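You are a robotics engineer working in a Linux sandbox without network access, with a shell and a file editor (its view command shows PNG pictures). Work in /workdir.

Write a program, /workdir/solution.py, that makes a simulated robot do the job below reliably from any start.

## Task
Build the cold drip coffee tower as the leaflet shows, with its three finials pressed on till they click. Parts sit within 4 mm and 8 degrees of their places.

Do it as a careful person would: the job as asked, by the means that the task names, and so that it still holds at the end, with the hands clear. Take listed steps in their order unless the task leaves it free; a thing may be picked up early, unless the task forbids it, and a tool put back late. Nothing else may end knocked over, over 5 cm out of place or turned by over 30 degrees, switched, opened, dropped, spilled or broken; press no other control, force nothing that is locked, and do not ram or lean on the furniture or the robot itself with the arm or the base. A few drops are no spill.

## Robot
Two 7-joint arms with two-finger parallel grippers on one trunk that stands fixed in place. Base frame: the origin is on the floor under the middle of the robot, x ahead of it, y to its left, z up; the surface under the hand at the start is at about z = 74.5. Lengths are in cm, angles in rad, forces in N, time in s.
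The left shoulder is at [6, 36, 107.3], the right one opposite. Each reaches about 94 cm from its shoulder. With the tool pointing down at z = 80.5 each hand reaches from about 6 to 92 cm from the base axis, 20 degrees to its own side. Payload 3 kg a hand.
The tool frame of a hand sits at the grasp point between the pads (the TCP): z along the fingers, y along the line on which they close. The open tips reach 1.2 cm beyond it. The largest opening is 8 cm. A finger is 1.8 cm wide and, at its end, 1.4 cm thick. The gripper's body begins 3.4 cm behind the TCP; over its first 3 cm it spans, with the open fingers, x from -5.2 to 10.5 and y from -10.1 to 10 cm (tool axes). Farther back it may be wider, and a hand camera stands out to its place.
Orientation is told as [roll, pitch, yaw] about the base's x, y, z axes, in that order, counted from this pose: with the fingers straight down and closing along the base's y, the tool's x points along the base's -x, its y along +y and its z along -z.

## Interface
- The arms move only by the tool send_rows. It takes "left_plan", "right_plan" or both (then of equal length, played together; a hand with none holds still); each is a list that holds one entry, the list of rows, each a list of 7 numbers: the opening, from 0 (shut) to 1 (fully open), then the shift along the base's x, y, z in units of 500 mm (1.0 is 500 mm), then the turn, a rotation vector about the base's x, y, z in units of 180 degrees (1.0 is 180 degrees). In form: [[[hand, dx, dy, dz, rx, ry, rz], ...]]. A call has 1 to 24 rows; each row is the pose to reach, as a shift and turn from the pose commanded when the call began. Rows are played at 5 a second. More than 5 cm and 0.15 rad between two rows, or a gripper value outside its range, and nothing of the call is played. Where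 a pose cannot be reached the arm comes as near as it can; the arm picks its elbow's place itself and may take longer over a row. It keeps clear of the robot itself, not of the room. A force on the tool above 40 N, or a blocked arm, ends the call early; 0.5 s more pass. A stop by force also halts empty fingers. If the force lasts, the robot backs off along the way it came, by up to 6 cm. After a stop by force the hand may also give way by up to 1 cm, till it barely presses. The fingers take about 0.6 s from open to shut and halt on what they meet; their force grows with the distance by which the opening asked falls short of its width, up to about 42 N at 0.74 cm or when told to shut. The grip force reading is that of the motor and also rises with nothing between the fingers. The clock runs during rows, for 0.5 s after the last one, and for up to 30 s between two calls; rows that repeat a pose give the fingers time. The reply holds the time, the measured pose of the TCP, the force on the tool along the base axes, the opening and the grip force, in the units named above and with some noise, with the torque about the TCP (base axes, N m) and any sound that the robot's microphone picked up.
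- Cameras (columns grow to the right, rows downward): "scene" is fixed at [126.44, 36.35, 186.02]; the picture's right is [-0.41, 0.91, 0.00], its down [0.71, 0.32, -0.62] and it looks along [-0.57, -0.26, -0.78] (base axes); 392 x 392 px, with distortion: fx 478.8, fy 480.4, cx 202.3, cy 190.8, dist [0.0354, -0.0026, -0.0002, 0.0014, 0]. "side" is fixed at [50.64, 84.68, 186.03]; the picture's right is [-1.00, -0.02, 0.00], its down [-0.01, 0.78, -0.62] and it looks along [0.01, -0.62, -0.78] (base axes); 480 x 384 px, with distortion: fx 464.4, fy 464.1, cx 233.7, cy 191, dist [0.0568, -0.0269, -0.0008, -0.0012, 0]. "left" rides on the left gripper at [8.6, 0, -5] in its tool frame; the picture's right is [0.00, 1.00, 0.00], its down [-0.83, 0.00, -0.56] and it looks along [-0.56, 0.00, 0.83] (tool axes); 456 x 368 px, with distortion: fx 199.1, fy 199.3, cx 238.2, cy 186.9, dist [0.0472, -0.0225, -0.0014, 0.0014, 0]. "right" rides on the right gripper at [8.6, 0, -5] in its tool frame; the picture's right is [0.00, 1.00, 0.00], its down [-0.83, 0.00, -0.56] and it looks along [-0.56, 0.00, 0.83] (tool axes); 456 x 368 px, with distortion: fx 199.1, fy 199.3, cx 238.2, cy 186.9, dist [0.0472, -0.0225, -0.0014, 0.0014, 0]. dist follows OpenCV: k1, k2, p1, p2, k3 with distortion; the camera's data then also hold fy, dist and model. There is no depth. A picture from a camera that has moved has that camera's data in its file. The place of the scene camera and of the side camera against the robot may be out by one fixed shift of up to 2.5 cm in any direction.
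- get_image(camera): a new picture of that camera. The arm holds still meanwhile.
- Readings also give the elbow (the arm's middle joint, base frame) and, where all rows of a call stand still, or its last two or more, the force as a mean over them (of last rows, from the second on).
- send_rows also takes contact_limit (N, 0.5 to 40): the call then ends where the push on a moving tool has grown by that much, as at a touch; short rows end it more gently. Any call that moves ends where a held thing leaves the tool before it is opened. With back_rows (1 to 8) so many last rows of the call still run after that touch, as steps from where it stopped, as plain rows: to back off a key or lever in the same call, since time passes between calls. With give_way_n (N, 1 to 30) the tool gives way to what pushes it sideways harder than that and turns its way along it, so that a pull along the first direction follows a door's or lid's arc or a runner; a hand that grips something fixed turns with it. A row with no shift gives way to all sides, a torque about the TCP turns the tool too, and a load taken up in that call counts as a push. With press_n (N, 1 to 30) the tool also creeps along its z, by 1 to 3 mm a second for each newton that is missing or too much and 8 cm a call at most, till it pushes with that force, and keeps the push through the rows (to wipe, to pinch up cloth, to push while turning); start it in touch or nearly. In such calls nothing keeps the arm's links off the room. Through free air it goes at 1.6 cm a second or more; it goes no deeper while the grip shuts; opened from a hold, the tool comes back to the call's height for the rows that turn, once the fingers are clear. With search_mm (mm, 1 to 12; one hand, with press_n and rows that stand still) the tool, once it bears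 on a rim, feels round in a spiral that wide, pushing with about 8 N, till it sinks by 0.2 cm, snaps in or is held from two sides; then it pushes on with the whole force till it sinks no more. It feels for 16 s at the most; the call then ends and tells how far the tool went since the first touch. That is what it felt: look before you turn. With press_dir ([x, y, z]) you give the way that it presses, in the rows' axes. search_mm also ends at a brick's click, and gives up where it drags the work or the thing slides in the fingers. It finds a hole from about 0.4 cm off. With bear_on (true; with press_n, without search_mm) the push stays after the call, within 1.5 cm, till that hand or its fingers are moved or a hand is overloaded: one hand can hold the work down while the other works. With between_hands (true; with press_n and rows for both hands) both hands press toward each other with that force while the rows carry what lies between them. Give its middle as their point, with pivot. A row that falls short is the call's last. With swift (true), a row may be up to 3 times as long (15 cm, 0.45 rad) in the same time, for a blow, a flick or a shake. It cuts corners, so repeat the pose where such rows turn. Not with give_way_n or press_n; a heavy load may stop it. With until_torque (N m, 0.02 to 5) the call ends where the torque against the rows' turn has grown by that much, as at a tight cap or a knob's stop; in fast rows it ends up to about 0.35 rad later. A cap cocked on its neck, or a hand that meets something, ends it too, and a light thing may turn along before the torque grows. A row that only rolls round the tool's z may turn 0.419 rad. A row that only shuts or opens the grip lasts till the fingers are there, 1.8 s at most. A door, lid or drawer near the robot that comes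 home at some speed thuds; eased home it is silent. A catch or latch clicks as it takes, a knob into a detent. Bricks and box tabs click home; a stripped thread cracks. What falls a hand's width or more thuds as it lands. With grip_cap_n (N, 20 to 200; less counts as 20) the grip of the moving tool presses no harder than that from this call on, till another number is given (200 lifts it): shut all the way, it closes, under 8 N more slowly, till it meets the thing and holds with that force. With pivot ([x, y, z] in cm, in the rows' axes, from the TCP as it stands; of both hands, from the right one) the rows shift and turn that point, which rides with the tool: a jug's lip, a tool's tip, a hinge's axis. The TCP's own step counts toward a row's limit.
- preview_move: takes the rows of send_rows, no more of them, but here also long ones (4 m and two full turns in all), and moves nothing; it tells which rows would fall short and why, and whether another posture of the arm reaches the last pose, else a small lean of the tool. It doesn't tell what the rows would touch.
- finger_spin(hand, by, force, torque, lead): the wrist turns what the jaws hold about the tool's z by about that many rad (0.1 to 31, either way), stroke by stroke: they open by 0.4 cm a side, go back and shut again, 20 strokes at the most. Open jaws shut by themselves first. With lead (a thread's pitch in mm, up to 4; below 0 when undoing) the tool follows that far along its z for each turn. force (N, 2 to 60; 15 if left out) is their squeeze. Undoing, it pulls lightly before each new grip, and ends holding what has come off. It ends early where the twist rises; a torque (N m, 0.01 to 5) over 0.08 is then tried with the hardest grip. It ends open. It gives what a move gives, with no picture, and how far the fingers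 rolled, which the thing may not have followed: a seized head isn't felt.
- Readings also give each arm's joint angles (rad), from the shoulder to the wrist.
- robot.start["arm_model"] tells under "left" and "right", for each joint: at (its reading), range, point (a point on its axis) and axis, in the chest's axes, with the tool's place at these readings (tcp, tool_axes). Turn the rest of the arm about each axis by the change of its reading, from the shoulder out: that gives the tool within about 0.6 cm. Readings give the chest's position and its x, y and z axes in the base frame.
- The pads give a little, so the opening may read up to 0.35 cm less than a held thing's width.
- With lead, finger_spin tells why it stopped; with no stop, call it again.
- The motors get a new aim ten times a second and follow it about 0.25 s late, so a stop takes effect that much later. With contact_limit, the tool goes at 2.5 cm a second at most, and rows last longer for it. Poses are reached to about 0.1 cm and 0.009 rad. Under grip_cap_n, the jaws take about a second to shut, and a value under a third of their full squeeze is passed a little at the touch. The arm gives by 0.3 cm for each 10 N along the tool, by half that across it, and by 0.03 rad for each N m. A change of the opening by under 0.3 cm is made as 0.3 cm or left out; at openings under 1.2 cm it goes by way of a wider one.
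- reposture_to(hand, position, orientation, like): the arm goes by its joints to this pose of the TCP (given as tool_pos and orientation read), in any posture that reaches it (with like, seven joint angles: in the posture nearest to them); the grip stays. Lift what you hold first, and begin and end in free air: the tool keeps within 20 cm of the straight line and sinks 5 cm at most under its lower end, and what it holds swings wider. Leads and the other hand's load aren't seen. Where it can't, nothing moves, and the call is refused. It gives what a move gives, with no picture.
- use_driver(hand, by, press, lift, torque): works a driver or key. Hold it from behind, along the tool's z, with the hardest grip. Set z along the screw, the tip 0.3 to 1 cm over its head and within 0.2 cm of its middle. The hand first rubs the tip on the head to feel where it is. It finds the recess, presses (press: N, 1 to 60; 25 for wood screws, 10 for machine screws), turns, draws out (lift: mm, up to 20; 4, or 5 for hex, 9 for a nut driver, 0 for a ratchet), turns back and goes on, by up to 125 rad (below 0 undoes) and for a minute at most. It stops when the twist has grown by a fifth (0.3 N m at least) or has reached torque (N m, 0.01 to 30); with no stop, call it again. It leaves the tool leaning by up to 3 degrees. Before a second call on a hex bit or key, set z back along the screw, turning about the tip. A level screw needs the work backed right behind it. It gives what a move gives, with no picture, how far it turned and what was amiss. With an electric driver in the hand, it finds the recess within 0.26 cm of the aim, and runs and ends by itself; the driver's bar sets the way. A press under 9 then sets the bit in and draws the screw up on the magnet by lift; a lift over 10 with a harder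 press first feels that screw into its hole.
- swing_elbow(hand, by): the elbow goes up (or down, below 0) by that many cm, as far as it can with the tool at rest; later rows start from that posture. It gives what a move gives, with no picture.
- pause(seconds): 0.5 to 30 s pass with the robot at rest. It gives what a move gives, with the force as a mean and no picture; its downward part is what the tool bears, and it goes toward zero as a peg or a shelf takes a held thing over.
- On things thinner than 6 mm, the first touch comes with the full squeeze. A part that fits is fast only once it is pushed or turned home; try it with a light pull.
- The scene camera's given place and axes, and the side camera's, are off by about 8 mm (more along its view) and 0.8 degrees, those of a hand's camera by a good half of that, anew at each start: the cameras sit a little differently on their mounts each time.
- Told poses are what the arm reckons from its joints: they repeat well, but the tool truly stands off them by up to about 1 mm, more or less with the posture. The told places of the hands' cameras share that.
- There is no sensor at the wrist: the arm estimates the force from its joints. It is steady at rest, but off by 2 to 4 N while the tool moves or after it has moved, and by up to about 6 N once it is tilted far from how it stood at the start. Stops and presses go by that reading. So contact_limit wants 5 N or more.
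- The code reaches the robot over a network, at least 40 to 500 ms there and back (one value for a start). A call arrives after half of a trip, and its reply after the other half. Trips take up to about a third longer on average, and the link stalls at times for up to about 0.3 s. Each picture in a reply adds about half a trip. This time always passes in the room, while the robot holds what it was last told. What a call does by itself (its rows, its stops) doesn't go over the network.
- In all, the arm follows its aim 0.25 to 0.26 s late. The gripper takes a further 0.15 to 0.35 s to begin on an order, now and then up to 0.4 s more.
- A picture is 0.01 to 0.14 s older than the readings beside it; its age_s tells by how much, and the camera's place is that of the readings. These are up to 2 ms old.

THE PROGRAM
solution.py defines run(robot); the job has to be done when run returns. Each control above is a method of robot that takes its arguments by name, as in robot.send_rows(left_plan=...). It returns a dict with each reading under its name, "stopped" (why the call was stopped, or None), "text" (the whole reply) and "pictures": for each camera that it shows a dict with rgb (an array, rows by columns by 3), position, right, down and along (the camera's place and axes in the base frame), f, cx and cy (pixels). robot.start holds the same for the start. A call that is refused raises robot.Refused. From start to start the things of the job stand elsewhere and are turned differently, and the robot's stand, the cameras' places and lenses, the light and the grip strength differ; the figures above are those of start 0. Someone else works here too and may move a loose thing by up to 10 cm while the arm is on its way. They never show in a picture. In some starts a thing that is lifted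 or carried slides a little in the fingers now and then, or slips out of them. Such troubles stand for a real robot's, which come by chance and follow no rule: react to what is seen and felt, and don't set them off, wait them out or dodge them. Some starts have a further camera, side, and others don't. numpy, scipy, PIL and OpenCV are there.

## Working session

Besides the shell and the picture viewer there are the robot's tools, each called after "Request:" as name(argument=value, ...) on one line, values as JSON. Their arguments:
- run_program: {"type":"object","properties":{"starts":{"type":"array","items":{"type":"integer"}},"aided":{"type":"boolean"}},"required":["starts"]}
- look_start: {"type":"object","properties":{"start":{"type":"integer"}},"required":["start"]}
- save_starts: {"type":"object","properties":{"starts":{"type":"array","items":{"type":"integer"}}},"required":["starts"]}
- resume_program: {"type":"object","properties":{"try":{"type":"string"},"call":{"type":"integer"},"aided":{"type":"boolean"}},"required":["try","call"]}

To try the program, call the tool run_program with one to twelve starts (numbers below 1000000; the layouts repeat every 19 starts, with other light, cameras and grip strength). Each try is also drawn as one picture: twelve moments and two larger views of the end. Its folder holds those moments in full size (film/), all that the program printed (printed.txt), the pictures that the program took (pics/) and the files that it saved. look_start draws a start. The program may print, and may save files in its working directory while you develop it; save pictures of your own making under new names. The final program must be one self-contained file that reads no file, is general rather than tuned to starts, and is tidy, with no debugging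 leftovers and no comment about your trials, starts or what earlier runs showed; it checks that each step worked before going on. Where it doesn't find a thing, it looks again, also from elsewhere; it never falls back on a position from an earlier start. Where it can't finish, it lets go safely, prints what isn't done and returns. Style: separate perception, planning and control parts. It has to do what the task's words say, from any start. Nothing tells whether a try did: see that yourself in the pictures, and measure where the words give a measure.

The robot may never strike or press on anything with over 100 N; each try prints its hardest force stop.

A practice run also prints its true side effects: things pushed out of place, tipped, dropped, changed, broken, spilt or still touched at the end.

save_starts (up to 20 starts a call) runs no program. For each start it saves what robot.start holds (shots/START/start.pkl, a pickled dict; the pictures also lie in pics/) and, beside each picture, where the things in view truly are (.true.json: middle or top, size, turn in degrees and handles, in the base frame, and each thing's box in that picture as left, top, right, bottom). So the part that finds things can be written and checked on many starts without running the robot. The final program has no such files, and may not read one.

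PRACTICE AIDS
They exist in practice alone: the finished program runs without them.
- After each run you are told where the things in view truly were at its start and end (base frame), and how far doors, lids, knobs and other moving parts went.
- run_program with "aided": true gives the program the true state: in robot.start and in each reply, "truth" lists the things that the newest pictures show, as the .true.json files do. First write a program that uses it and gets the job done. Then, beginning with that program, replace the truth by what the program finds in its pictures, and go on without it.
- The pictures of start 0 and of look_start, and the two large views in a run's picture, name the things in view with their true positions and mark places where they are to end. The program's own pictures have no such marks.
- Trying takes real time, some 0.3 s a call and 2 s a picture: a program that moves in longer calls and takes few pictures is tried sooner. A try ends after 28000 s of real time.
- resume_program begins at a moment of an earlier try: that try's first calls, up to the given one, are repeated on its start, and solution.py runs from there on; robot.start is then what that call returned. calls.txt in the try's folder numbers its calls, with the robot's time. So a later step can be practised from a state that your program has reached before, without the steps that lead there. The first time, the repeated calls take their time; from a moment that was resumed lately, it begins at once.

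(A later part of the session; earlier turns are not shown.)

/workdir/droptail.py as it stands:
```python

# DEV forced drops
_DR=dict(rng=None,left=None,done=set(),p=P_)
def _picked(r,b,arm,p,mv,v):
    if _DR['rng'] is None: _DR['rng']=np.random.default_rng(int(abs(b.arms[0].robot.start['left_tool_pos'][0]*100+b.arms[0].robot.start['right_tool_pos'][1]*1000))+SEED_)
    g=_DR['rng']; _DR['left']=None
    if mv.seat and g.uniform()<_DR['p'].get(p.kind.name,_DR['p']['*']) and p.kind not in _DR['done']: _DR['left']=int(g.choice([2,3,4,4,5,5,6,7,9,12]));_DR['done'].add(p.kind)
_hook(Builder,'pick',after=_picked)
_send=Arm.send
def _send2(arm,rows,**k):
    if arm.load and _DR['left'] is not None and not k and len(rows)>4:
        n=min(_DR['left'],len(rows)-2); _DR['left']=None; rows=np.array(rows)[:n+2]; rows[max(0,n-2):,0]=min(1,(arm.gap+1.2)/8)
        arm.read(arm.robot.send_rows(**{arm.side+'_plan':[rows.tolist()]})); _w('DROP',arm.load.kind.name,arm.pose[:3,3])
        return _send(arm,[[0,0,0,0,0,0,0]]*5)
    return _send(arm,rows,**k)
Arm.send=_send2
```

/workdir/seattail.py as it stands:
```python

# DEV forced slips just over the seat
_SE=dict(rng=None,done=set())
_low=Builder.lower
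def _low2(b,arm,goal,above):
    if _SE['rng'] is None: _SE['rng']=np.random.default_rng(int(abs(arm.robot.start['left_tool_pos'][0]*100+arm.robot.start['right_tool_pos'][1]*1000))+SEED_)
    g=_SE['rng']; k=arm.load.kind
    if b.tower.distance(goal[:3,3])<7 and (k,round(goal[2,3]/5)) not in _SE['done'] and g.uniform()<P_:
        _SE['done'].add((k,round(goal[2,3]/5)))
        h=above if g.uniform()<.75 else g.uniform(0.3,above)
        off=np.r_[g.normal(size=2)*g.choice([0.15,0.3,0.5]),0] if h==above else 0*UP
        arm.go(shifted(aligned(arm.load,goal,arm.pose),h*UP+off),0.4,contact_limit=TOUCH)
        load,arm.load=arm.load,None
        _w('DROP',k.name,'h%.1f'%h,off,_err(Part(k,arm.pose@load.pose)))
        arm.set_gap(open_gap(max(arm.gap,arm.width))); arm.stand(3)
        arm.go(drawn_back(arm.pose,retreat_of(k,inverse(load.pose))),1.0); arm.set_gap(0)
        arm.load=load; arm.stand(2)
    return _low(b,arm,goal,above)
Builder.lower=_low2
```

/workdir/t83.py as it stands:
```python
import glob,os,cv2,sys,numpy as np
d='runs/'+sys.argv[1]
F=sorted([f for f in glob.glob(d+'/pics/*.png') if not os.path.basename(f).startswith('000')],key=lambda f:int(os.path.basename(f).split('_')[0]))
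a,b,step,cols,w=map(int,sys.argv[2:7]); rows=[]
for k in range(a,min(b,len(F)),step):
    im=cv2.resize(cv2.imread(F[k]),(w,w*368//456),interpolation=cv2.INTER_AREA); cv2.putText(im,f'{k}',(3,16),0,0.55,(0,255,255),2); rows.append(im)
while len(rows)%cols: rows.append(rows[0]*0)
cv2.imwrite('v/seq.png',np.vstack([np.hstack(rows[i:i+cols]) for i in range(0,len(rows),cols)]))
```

```bash
cd /workdir; md5sum solution.py runs/046_start159/solution.py; diff -r src src_046 && echo same; cat mk.py; cat > t100.py <<'E'
import glob,os,cv2,sys,numpy as np
rows=[]
for s in sys.argv[2:]:
    d=f'runs/{sys.argv[1]}_start{s}'
    F=sorted(glob.glob(d+'/pics/*.png'),key=lambda f:int(os.path.basename(f).split('_')[0]))
    for k in (-16,-15):
        im=cv2.resize(cv2.imread(F[k]),(304,245)); cv2.putText(im,s,(5,238),0,0.7,(0,255,255),2); rows.append(im)
while len(rows)%6: rows.append(rows[0]*0)
cv2.imwrite('v/ends.png',np.vstack([np.hstack(rows[i:i+6]) for i in range(0,len(rows),6)]))
E
python t100.py 046 148 149 150 151 152 154 155 156 157 158 159
```

```text
f00f6d9af29dd7b5a5c7c9cda8bb010c  solution.py
f00f6d9af29dd7b5a5c7c9cda8bb010c  runs/046_start159/solution.py
same
import glob,sys
s=''.join(open(f).read() for f in sorted(glob.glob('/workdir/src/*.py')))
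open('/workdir/main.py','w').write(s)
if 'dev' in sys.argv: open('/workdir/solution.py','w').write(s+open('/workdir/devtail.py').read())
if 'final' in sys.argv: open('/workdir/solution.py','w').write(s)
if 'drop' in sys.argv: open('/workdir/solution.py','w').write(s+open('/workdir/devtail.py').read()+open('/workdir/droptail.py').read().replace('P_)',sys.argv[2]+')').replace('SEED_',sys.argv[3]))
if 'fuss' in sys.argv: open('/workdir/solution.py','w').write(s+open('/workdir/devtail.py').read()+open('/workdir/fusstail.py').read().replace('P_',sys.argv[2]).replace('SEED_',sys.argv[3]))
if 'resume' in sys.argv: open('/workdir/solution.py','w').write(s+open('/workdir/devtail.py').read()+open('/workdir/resumetail.py').read().replace('RUN_',sys.argv[2]).replace('VIEW_',sys.argv[3]))
if 'seat' in sys.argv: open('/workdir/solution.py','w').write(s+open('/workdir/devtail.py').read()+open('/workdir/seattail.py').read().replace('P_:',sys.argv[2]+':').replace('SEED_',sys.argv[3]))

if 'lean' in sys.argv: open('/workdir/solution.py','w').write(s+open('/workdir/devtail.py').read()+open('/workdir/leantail.py').read().replace('SEED_',sys.argv[2]))
```

View /workdir/v/ends.png

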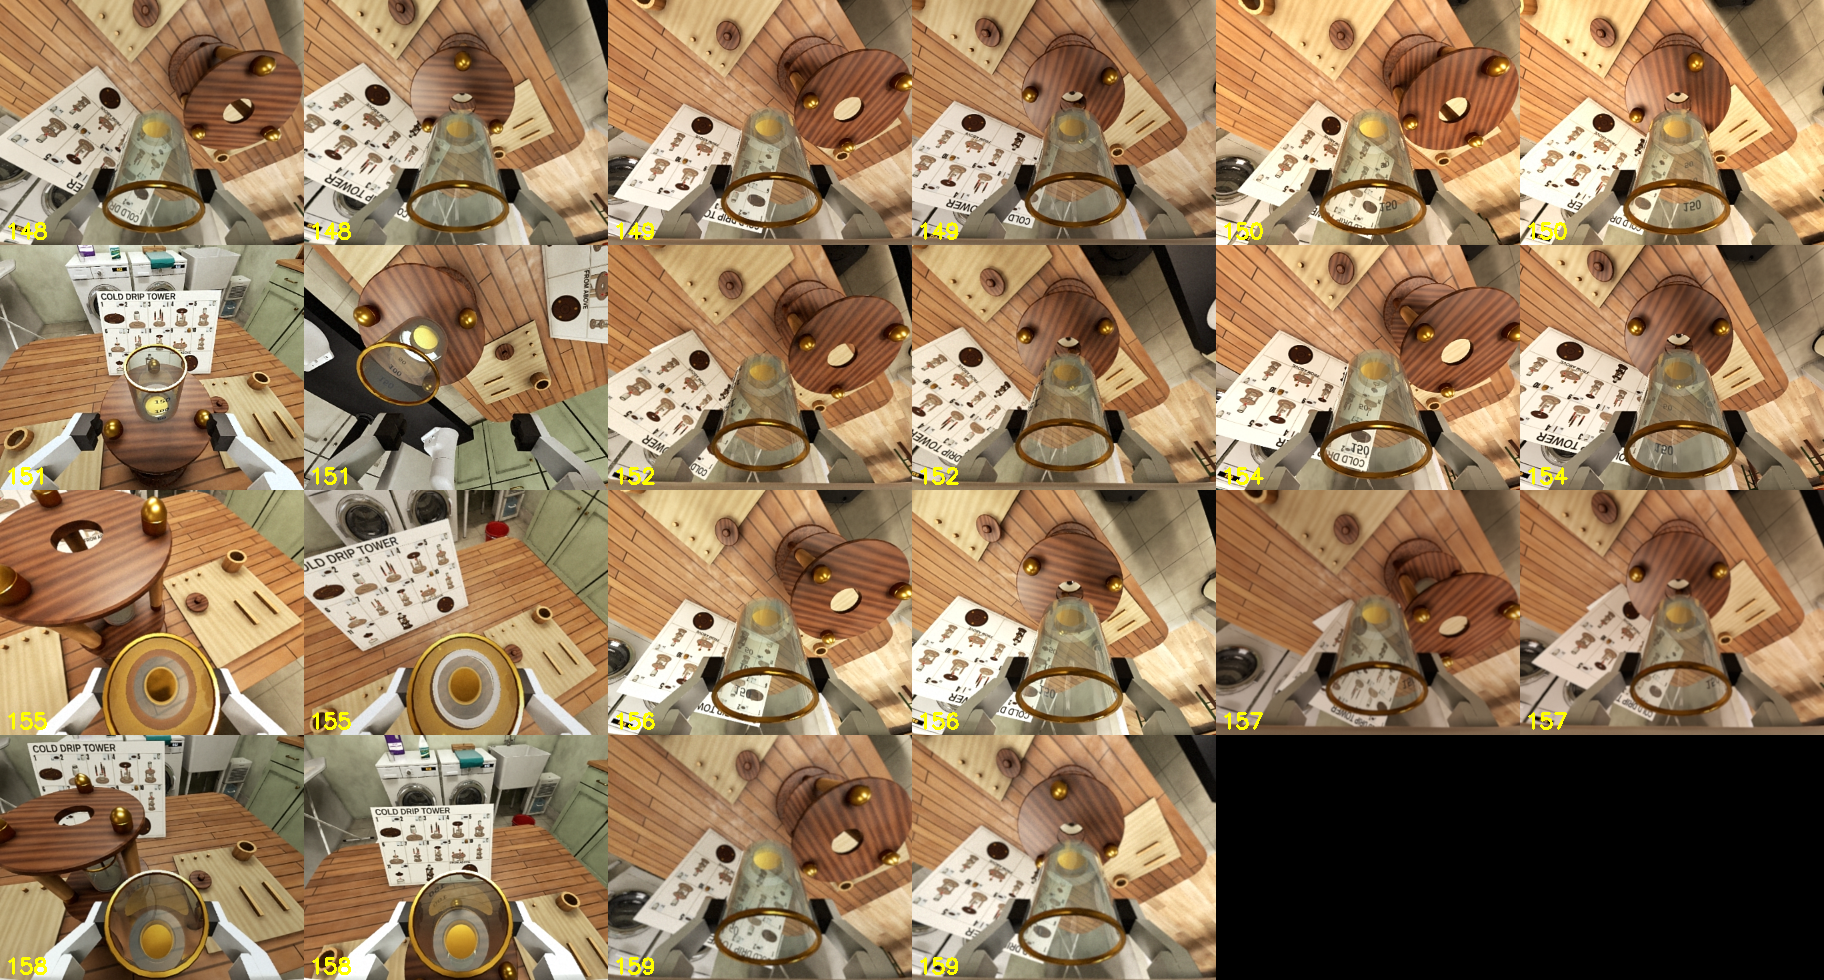

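```bash
cd /workdir
n=$(ls runs/046_start155/pics/*.png | grep -v /000 | wc -l); python t83.py 046_start155 $((n-20)) $((n-8)) 1 6 260; python mk.py dev
```

```text
(no output)
```

View /workdir/v/seq.png

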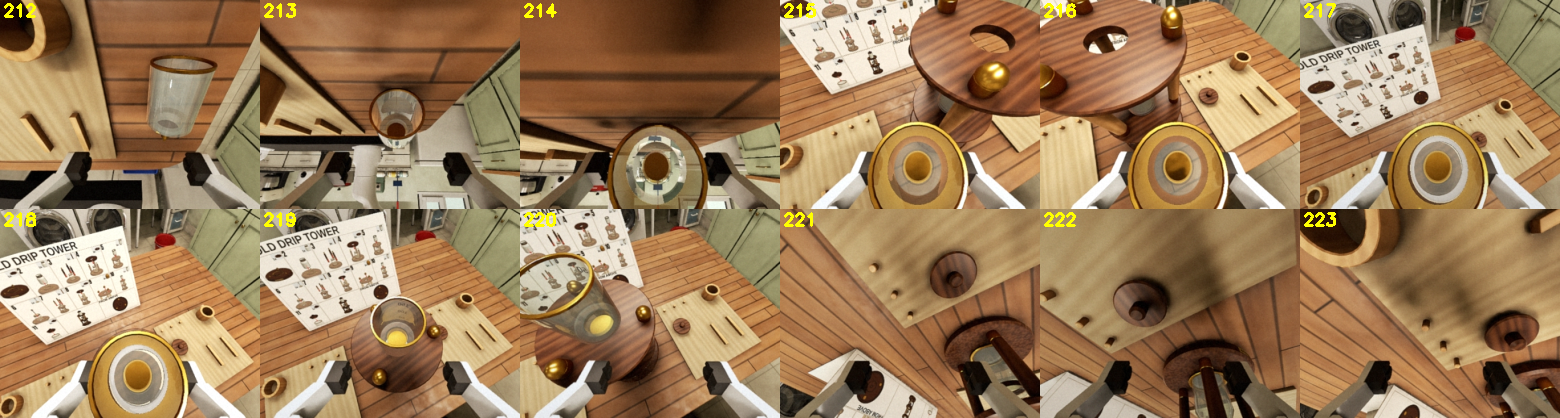

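Request:
run_program(starts=[1063,1043,1036,1021,1116,1002,1081,1088], aided=true)

```text
start 1063: the program ran to its end; ended at 1298 s after 735 calls; force stops 0; side effects: none; picture: runs/054_start1063/film.png
truly, at the start (base frame, cm): drip tower base middle [49.7, 16.0, 76.3], turned -97.0 degrees; drip carafe middle [50.8, 31.5, 79.3], turned -75.0 degrees; short tower post middle [60.5, 42.2, 81.8], turned -93.0 degrees; long tower post middle [65.6, -4.6, 82.4], turned -96.0 degrees; short tower post middle [60.3, 37.7, 81.8], turned -93.0 degrees; long tower post middle [65.1, -9.1, 82.4], turned -96.0 degrees; short tower post middle [60.1, 33.2, 81.8], turned -93.0 degrees; long tower post middle [64.7, -13.6, 82.4], turned -96.0 degrees; tower deck middle [44.3, 50.1, 77.1], turned -93.0 degrees; tower deck middle [47.5, -19.0, 77.1], turned -96.0 degrees; grounds glass middle [63.5, 48.3, 79.9], turned -83.0 degrees; filter stone middle [42.3, 29.5, 78.6], turned 94.0 degrees; water flask middle [75.7, -28.6, 77.5], turned -114.0 degrees; flask lid middle [56.9, -6.2, 77.0], turned -96.0 degrees; finial middle [45.8, 5.0, 75.5], turned -179.0 degrees; finial middle [44.5, -4.9, 76.5], turned 98.0 degrees
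truly, at the end (base frame, cm): drip tower base middle [49.8, 16.1, 76.3], turned -97.0 degrees; drip carafe middle [49.7, 16.0, 80.5], turned -65.0 degrees; short tower post middle [55.9, 15.3, 83.0], turned -143.0 degrees; long tower post middle [46.1, 11.0, 94.9], turned -103.0 degrees; short tower post middle [46.0, 11.1, 83.0], turned -121.0 degrees; long tower post middle [47.4, 21.8, 94.9], turned -87.0 degrees; short tower post middle [47.4, 21.7, 83.0], turned -86.0 degrees; long tower post middle [55.9, 15.4, 94.9], turned -121.0 degrees; tower deck middle [49.8, 16.1, 100.6], turned -97.0 degrees; tower deck middle [49.8, 16.1, 87.6], turned -96.0 degrees; grounds glass middle [49.8, 16.1, 89.8], turned -84.0 degrees; filter stone middle [49.7, 16.1, 92.0], turned 89.0 degrees; water flask middle [49.8, 16.1, 102.9], turned -71.0 degrees; flask lid middle [49.9, 16.0, 109.5], turned -97.0 degrees; finial middle [55.9, 15.4, 102.1], turned 76.0 degrees; finial middle [47.4, 21.8, 102.1], turned 98.0 degrees
The tower is built.

start 1043: the program ran to its end; ended at 1254 s after 751 calls; force stops 0; side effects: none; picture: runs/054_start1043/film.png
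truly, at the start (base frame, cm): drip tower base middle [57.5, 4.5, 76.3], turned -126.0 degrees; drip carafe middle [63.7, 23.3, 79.3], turned -58.0 degrees; short tower post middle [73.6, 32.6, 81.8], turned -90.0 degrees; long tower post middle [73.0, -13.0, 82.4], turned -90.0 degrees; short tower post middle [73.6, 28.1, 81.8], turned -90.0 degrees; long tower post middle [73.0, -17.5, 82.4], turned -90.0 degrees; short tower post middle [73.5, 23.6, 81.8], turned -90.0 degrees; long tower post middle [73.0, -22.0, 82.4], turned -90.0 degrees; tower deck middle [57.1, 39.9, 77.1], turned -90.0 degrees; tower deck middle [56.5, -29.2, 77.1], turned -90.0 degrees; grounds glass middle [82.2, 49.2, 77.3], turned 119.0 degrees; filter stone middle [51.8, 24.4, 79.1], turned 92.0 degrees; water flask middle [76.7, -36.9, 80.4], turned 159.0 degrees; flask lid middle [64.5, -15.5, 77.0], turned -90.0 degrees; finial middle [58.2, -18.1, 76.5], turned -40.0 degrees; finial middle [52.9, -10.9, 76.5], turned 119.0 degrees
truly, at the end (base frame, cm): drip tower base middle [57.5, 4.5, 76.3], turned -126.0 degrees; drip carafe middle [57.6, 4.6, 80.5], turned -51.0 degrees; short tower post middle [51.8, 2.0, 83.0], turned -46.0 degrees; long tower post middle [62.6, 0.9, 94.9], turned -85.0 degrees; short tower post middle [62.5, 0.9, 83.0], turned -41.0 degrees; long tower post middle [51.8, 2.0, 94.9], turned -62.0 degrees; short tower post middle [58.1, 10.7, 83.0], turned -105.0 degrees; long tower post middle [58.1, 10.6, 94.9], turned -77.0 degrees; tower deck middle [57.5, 4.5, 100.6], turned -126.0 degrees; tower deck middle [57.5, 4.5, 87.6], turned -126.0 degrees; grounds glass middle [57.5, 4.6, 89.8], turned 133.0 degrees; filter stone middle [57.6,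 4.6, 92.0], turned 95.0 degrees; water flask middle [57.5, 4.5, 102.9], turned 163.0 degrees; flask lid middle [57.5, 4.6, 109.5], turned -90.0 degrees; finial middle [51.8, 2.0, 102.1], turned -40.0 degrees; finial middle [62.6, 0.9, 102.1], turned 120.0 degrees
Trying again: the filter stone is not where it was
The tower is built.

start 1036: the program ran to its end; ended at 1370 s after 804 calls; force stops 0; side effects: none; picture: runs/054_start1036/film.png
truly, at the start (base frame, cm): drip tower base middle [45.7, -1.3, 76.3], turned -104.0 degrees; drip carafe middle [49.8, 16.6, 79.3], turned 157.0 degrees; short tower post middle [58.7, 27.2, 81.8], turned -93.0 degrees; long tower post middle [58.0, -18.0, 82.4], turned -90.0 degrees; short tower post middle [58.4, 22.7, 81.8], turned -93.0 degrees; long tower post middle [58.0, -22.5, 82.4], turned -90.0 degrees; short tower post middle [58.2, 18.2, 81.8], turned -93.0 degrees; long tower post middle [58.0, -27.0, 82.4], turned -90.0 degrees; tower deck middle [42.6, 35.3, 77.1], turned -93.0 degrees; tower deck middle [41.5, -34.2, 77.1], turned -90.0 degrees; grounds glass middle [59.7, 32.8, 79.9], turned -87.0 degrees; filter stone middle [37.7, 18.4, 79.1], turned 167.0 degrees; water flask middle [72.1, -41.8, 77.5], turned 73.0 degrees; flask lid middle [49.5, -20.5, 77.0], turned -90.0 degrees; finial middle [47.5, -13.1, 75.5], turned 19.0 degrees; finial middle [39.3, -20.6, 76.5], turned -90.0 degrees
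truly, at the end (base frame, cm): drip tower base middle [45.7, -1.3, 76.3], turned -104.0 degrees; drip carafe middle [45.7, -1.3, 80.5], turned 124.0 degrees; short tower post middle [41.4, -5.7, 83.0], turned -115.0 degrees; long tower post middle [41.4, -5.7, 94.9], turned -83.0 degrees; short tower post middle [51.7, -2.8, 83.0], turned -24.0 degrees; long tower post middle [51.7, -2.9, 94.9], turned -104.0 degrees; short tower post middle [44.0, 4.7, 83.0], turned -103.0 degrees; long tower post middle [44.1, 4.7, 94.9], turned -49.0 degrees; tower deck middle [45.8, -1.4, 100.6], turned -104.0 degrees; tower deck middle [45.7, -1.3, 87.6], turned 15.0 degrees; grounds glass middle [45.7, -1.3, 89.8], turned -89.0 degrees; filter stone middle [45.7, -1.2, 92.0], turned 159.0 degrees; water flask middle [45.7, -1.5, 102.9], turned 54.0 degrees; flask lid middle [45.6, -1.4, 109.5], turned -93.0 degrees; finial middle [51.7, -2.9, 102.1], turned 57.0 degrees; finial middle [41.4, -5.7, 102.1], turned -90.0 degrees
Trying again: the finial has shifted
The tower is built.

start 1021: the program ran to its end; ended at 1537 s after 846 calls; force stops 0; side effects: none; picture: runs/054_start1021/film.png
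truly, at the start (base frame, cm): drip tower base middle [43.7, 2.8, 76.3], turned 178.0 degrees; drip carafe middle [49.5, 26.8, 79.3], turned -95.0 degrees; short tower post middle [61.6, 32.2, 81.8], turned -95.0 degrees; long tower post middle [58.0, -13.0, 82.4], turned -90.0 degrees; short tower post middle [61.1, 27.7, 81.8], turned -95.0 degrees; long tower post middle [58.0, -17.5, 82.4], turned -90.0 degrees; short tower post middle [60.7, 23.2, 81.8], turned -95.0 degrees; long tower post middle [58.0, -22.0, 82.4], turned -90.0 degrees; tower deck middle [45.8, 40.9, 77.1], turned -95.0 degrees; tower deck middle [41.5, -29.2, 77.1], turned -90.0 degrees; grounds glass middle [61.1, 43.3, 80.1], turned -95.0 degrees; filter stone middle [40.8, 24.3, 79.1], turned 76.0 degrees; water flask middle [71.1, -28.4, 77.5], turned 107.0 degrees; flask lid middle [49.5, -15.5, 77.0], turned -90.0 degrees; finial middle [53.5, -9.4, 75.5], turned 44.0 degrees; finial middle [42.4, -18.0, 76.5], turned 110.0 degrees
truly, at the end (base frame, cm): drip tower base middle [43.7, 2.8, 76.3], turned 178.0 degrees; drip carafe middle [43.8, 2.7, 80.5], turned -101.0 degrees; short tower post middle [43.4, -3.4, 83.0], turned -136.0 degrees; long tower post middle [43.4, -3.4, 94.9], turned -81.0 degrees; short tower post middle [49.1, 5.7, 83.0], turned -134.0 degrees; long tower post middle [49.0, 5.7, 94.9], turned -89.0 degrees; short tower post middle [38.4, 6.0, 83.0], turned -87.0 degrees; long tower post middle [38.5, 6.1, 94.9], turned -93.0 degrees; tower deck middle [43.7, 2.8, 100.6], turned -62.0 degrees; tower deck middle [43.6, 2.7, 87.6], turned 178.0 degrees; grounds glass middle [43.7, 2.8, 89.8], turned -93.0 degrees; filter stone middle [43.6, 2.8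, 92.0], turned 75.0 degrees; water flask middle [43.7, 2.8, 102.9], turned 133.0 degrees; flask lid middle [43.7, 2.8, 109.5], turned -87.0 degrees; finial middle [49.1, 5.7, 102.1], turned 43.0 degrees; finial middle [38.5, 6.1, 102.1], turned -12.0 degrees
Trying again: the finial slipped out of the right hand
Trying again: the finial slipped out of the left hand
The tower is built.

start 1116: the program ran to its end; ended at 1195 s after 769 calls; force stops 0; side effects: none; picture: runs/054_start1116/film.png
truly, at the start (base frame, cm): drip tower base middle [43.7, 2.7, 76.3], turned 178.0 degrees; drip carafe middle [49.5, 26.8, 79.3], turned -95.0 degrees; short tower post middle [61.6, 32.2, 81.8], turned -95.0 degrees; long tower post middle [58.0, -13.0, 82.4], turned -90.0 degrees; short tower post middle [61.1, 27.7, 81.8], turned -95.0 degrees; long tower post middle [58.0, -17.5, 82.4], turned -90.0 degrees; short tower post middle [60.7, 23.2, 81.8], turned -95.0 degrees; long tower post middle [58.0, -22.0, 82.4], turned -90.0 degrees; tower deck middle [45.8, 40.9, 77.1], turned -95.0 degrees; tower deck middle [41.5, -29.2, 77.1], turned -90.0 degrees; grounds glass middle [61.1, 43.3, 80.1], turned -95.0 degrees; filter stone middle [40.8, 24.3, 79.1], turned 76.0 degrees; water flask middle [71.1, -28.4, 77.5], turned 107.0 degrees; flask lid middle [49.5, -15.5, 77.0], turned -90.0 degrees; finial middle [53.5, -9.4, 75.5], turned 44.0 degrees; finial middle [42.4, -18.0, 76.5], turned 110.0 degrees
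truly, at the end (base frame, cm): drip tower base middle [43.7, 2.7, 76.3], turned 178.0 degrees; drip carafe middle [43.7, 2.7, 80.5], turned -98.0 degrees; short tower post middle [43.5, -3.4, 83.0], turned -137.0 degrees; long tower post middle [43.5, -3.4, 94.9], turned -83.0 degrees; short tower post middle [38.4, 6.0, 83.0], turned -65.0 degrees; long tower post middle [49.2, 5.7, 94.9], turned -93.0 degrees; short tower post middle [49.1, 5.7, 83.0], turned -154.0 degrees; long tower post middle [38.4, 6.0, 94.9], turned -93.0 degrees; tower deck middle [43.7, 2.8, 100.6], turned -62.0 degrees; tower deck middle [43.7, 2.8, 87.6], turned 178.0 degrees; grounds glass middle [43.8, 2.7, 89.8], turned -96.0 degrees; filter stone middle [43.8, 2.7, 92.0], turned 75.0 degrees; water flask middle [43.8, 2.8, 102.9], turned 158.0 degrees; flask lid middle [43.9, 2.8, 109.5], turned -88.0 degrees; finial middle [38.4, 6.0, 102.1], turned 44.0 degrees; finial middle [49.2, 5.7, 102.1], turned 110.0 degrees
The tower is built.

start 1002: the program ran to its end; ended at 1248 s after 772 calls; force stops 0; side effects: none; picture: runs/054_start1002/film.png
truly, at the start (base frame, cm): drip tower base middle [43.7, 2.7, 76.3], turned 178.0 degrees; drip carafe middle [49.5, 26.8, 79.3], turned -95.0 degrees; short tower post middle [61.6, 32.2, 81.8], turned -95.0 degrees; long tower post middle [58.0, -13.0, 82.4], turned -90.0 degrees; short tower post middle [61.1, 27.7, 81.8], turned -95.0 degrees; long tower post middle [58.0, -17.5, 82.4], turned -90.0 degrees; short tower post middle [60.7, 23.2, 81.8], turned -95.0 degrees; long tower post middle [58.0, -22.0, 82.4], turned -90.0 degrees; tower deck middle [45.8, 40.9, 77.1], turned -95.0 degrees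; tower deck middle [41.5, -29.2, 77.1], turned -90.0 degrees; grounds glass middle [61.1, 43.3, 80.1], turned -95.0 degrees; filter stone middle [40.8, 24.3, 79.1], turned 76.0 degrees; water flask middle [71.1, -28.4, 77.5], turned 107.0 degrees; flask lid middle [49.5, -15.5, 77.0], turned -90.0 degrees; finial middle [53.5, -9.4, 75.5], turned 44.0 degrees; finial middle [42.4, -18.0, 76.5], turned 110.0 degrees
truly, at the end (base frame, cm): drip tower base middle [43.7, 2.7, 76.3], turned 178.0 degrees; drip carafe middle [43.7, 2.8, 80.5], turned -94.0 degrees; short tower post middle [43.5, -3.5, 83.0], turned -135.0 degrees; long tower post middle [43.5, -3.5, 94.9], turned -85.0 degrees; short tower post middle [49.1, 5.7, 83.0], turned -129.0 degrees; long tower post middle [49.1, 5.7, 94.9], turned -72.0 degrees; short tower post middle [38.4, 6.0, 83.0], turned -99.0 degrees; long tower post middle [38.5, 6.1, 94.9], turned -90.0 degrees; tower deck middle [43.7, 2.7, 100.6], turned -62.0 degrees; tower deck middle [43.7, 2.8, 87.6], turned 178.0 degrees; grounds glass middle [43.7, 2.8, 89.8], turned -104.0 degrees; filter stone middle [43.8, 2.8, 92.0], turned 75.0 degrees; water flask middle [43.6, 2.7, 102.9], turned 78.0 degrees; flask lid middle [43.6, 2.6, 109.5], turned -87.0 degrees; finial middle [38.4, 6.1, 102.1], turned 44.0 degrees; finial middle [49.1, 5.7, 102.1], turned 110.0 degrees
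The tower is built.

start 1081: the program ran to its end; ended at 1115 s after 718 calls; force stops 0; side effects: none; picture: runs/054_start1081/film.png
truly, at the start (base frame, cm): drip tower base middle [57.5, 4.5, 76.3], turned -126.0 degrees; drip carafe middle [63.7, 23.3, 79.3], turned -58.0 degrees; short tower post middle [73.6, 32.7, 81.8], turned -90.0 degrees; long tower post middle [73.0, -13.0, 82.4], turned -90.0 degrees; short tower post middle [73.5, 28.2, 81.8], turned -90.0 degrees; long tower post middle [73.0, -17.5, 82.4], turned -90.0 degrees; short tower post middle [73.5, 23.7, 81.8], turned -90.0 degrees; long tower post middle [73.0, -22.0, 82.4], turned -90.0 degrees; tower deck middle [57.1, 39.9, 77.1], turned -90.0 degrees; tower deck middle [56.5, -29.2, 77.1], turned -90.0 degrees; grounds glass middle [82.2, 49.2, 77.3], turned 119.0 degrees; filter stone middle [51.8, 24.4, 79.1], turned 92.0 degrees; water flask middle [76.7, -36.9, 80.4], turned 159.0 degrees; flask lid middle [64.5, -15.5, 77.0], turned -90.0 degrees; finial middle [58.2, -18.1, 76.5], turned -40.0 degrees; finial middle [52.9, -10.9, 76.5], turned 120.0 degrees
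truly, at the end (base frame, cm): drip tower base middle [57.5, 4.5, 76.3], turned -126.0 degrees; drip carafe middle [57.5, 4.6, 80.5], turned -108.0 degrees; short tower post middle [51.8, 1.9, 83.0], turned -47.0 degrees; long tower post middle [62.5, 0.9, 94.9], turned -86.0 degrees; short tower post middle [62.5, 0.9, 83.0], turned -31.0 degrees; long tower post middle [51.8, 1.9, 94.9], turned -62.0 degrees; long tower post middle [58.2, 10.7, 94.9], turned -66.0 degrees; tower deck middle [57.5, 4.6, 100.6], turned -126.0 degrees; tower deck middle [57.5, 4.5, 87.6], turned -126.0 degrees; grounds glass middle [57.6, 4.5, 89.8], turned 140.0 degrees; filter stone middle [57.5, 4.5, 92.0], turned 92.0 degrees; water flask middle [57.5, 4.6, 102.9], turned 165.0 degrees; flask lid middle [57.4, 4.7, 109.5], turned -89.0 degrees; finial middle [51.8, 1.9, 102.1], turned -40.0 degrees; finial middle [62.5, 0.9, 102.1], turned 119.0 degrees; finial middle [58.2, 10.7, 102.1], turned -109.0 degrees
The tower is built.

start 1088: the program ran to its end; ended at 1185 s after 793 calls; force stops 0; side effects: none; picture: runs/054_start1088/film.png
truly, at the start (base frame, cm): drip tower base middle [50.7, 9.9, 76.3], turned 75.0 degrees; drip carafe middle [48.9, 30.9, 79.3], turned -90.0 degrees; short tower post middle [63.0, 37.0, 81.8], turned -92.0 degrees; long tower post middle [64.1, -8.8, 82.4], turned -93.0 degrees; short tower post middle [63.0, 32.5, 81.8], turned -90.0 degrees; long tower post middle [63.8, -13.3, 82.4], turned -93.0 degrees; short tower post middle [63.0, 28.0, 81.8], turned -90.0 degrees; long tower post middle [63.6, -17.8, 82.4], turned -93.0 degrees; tower deck middle [46.5, 44.2, 77.1], turned -90.0 degrees; tower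 deck middle [46.7, -24.1, 77.1], turned -93.0 degrees; grounds glass middle [77.2, 43.9, 77.3], turned 34.0 degrees; filter stone middle [67.5, 54.2, 78.6], turned 61.0 degrees; water flask middle [59.0, -34.7, 80.4], turned -167.0 degrees; flask lid middle [55.5, -10.9, 77.0], turned -93.0 degrees; finial middle [42.8, -7.7, 76.5], turned 127.0 degrees; finial middle [57.0, -3.6, 75.5], turned 164.0 degrees
truly, at the end (base frame, cm): drip tower base middle [50.7, 9.9, 76.3], turned 75.0 degrees; drip carafe middle [50.7, 9.8, 80.5], turned -102.0 degrees; short tower post middle [44.7, 11.5, 83.0], turned -84.0 degrees; long tower post middle [52.3, 3.9, 94.9], turned -92.0 degrees; short tower post middle [55.1, 14.3, 83.0], turned -112.0 degrees; long tower post middle [44.7, 11.4, 94.9], turned -98.0 degrees; short tower post middle [52.3, 3.9, 83.0], turned -87.0 degrees; long tower post middle [55.1, 14.3, 94.9], turned -96.0 degrees; tower deck middle [50.7, 9.9, 100.6], turned -164.0 degrees; tower deck middle [50.8, 9.9, 87.6], turned 75.0 degrees; grounds glass middle [50.8, 9.9, 89.8], turned -45.0 degrees; filter stone middle [50.8, 9.9, 92.0], turned 59.0 degrees; water flask middle [50.7, 9.9, 102.9], turned -160.0 degrees; flask lid middle [50.6, 10.0, 109.5], turned -89.0 degrees; finial middle [44.7, 11.4, 102.1], turned 127.0 degrees; finial middle [55.1, 14.3, 102.1], turned -41.0 degrees
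The tower is built.
```

```bash
cd /workdir && python mk.py final && md5sum solution.py
```

```text
f00f6d9af29dd7b5a5c7c9cda8bb010c  solution.py
```

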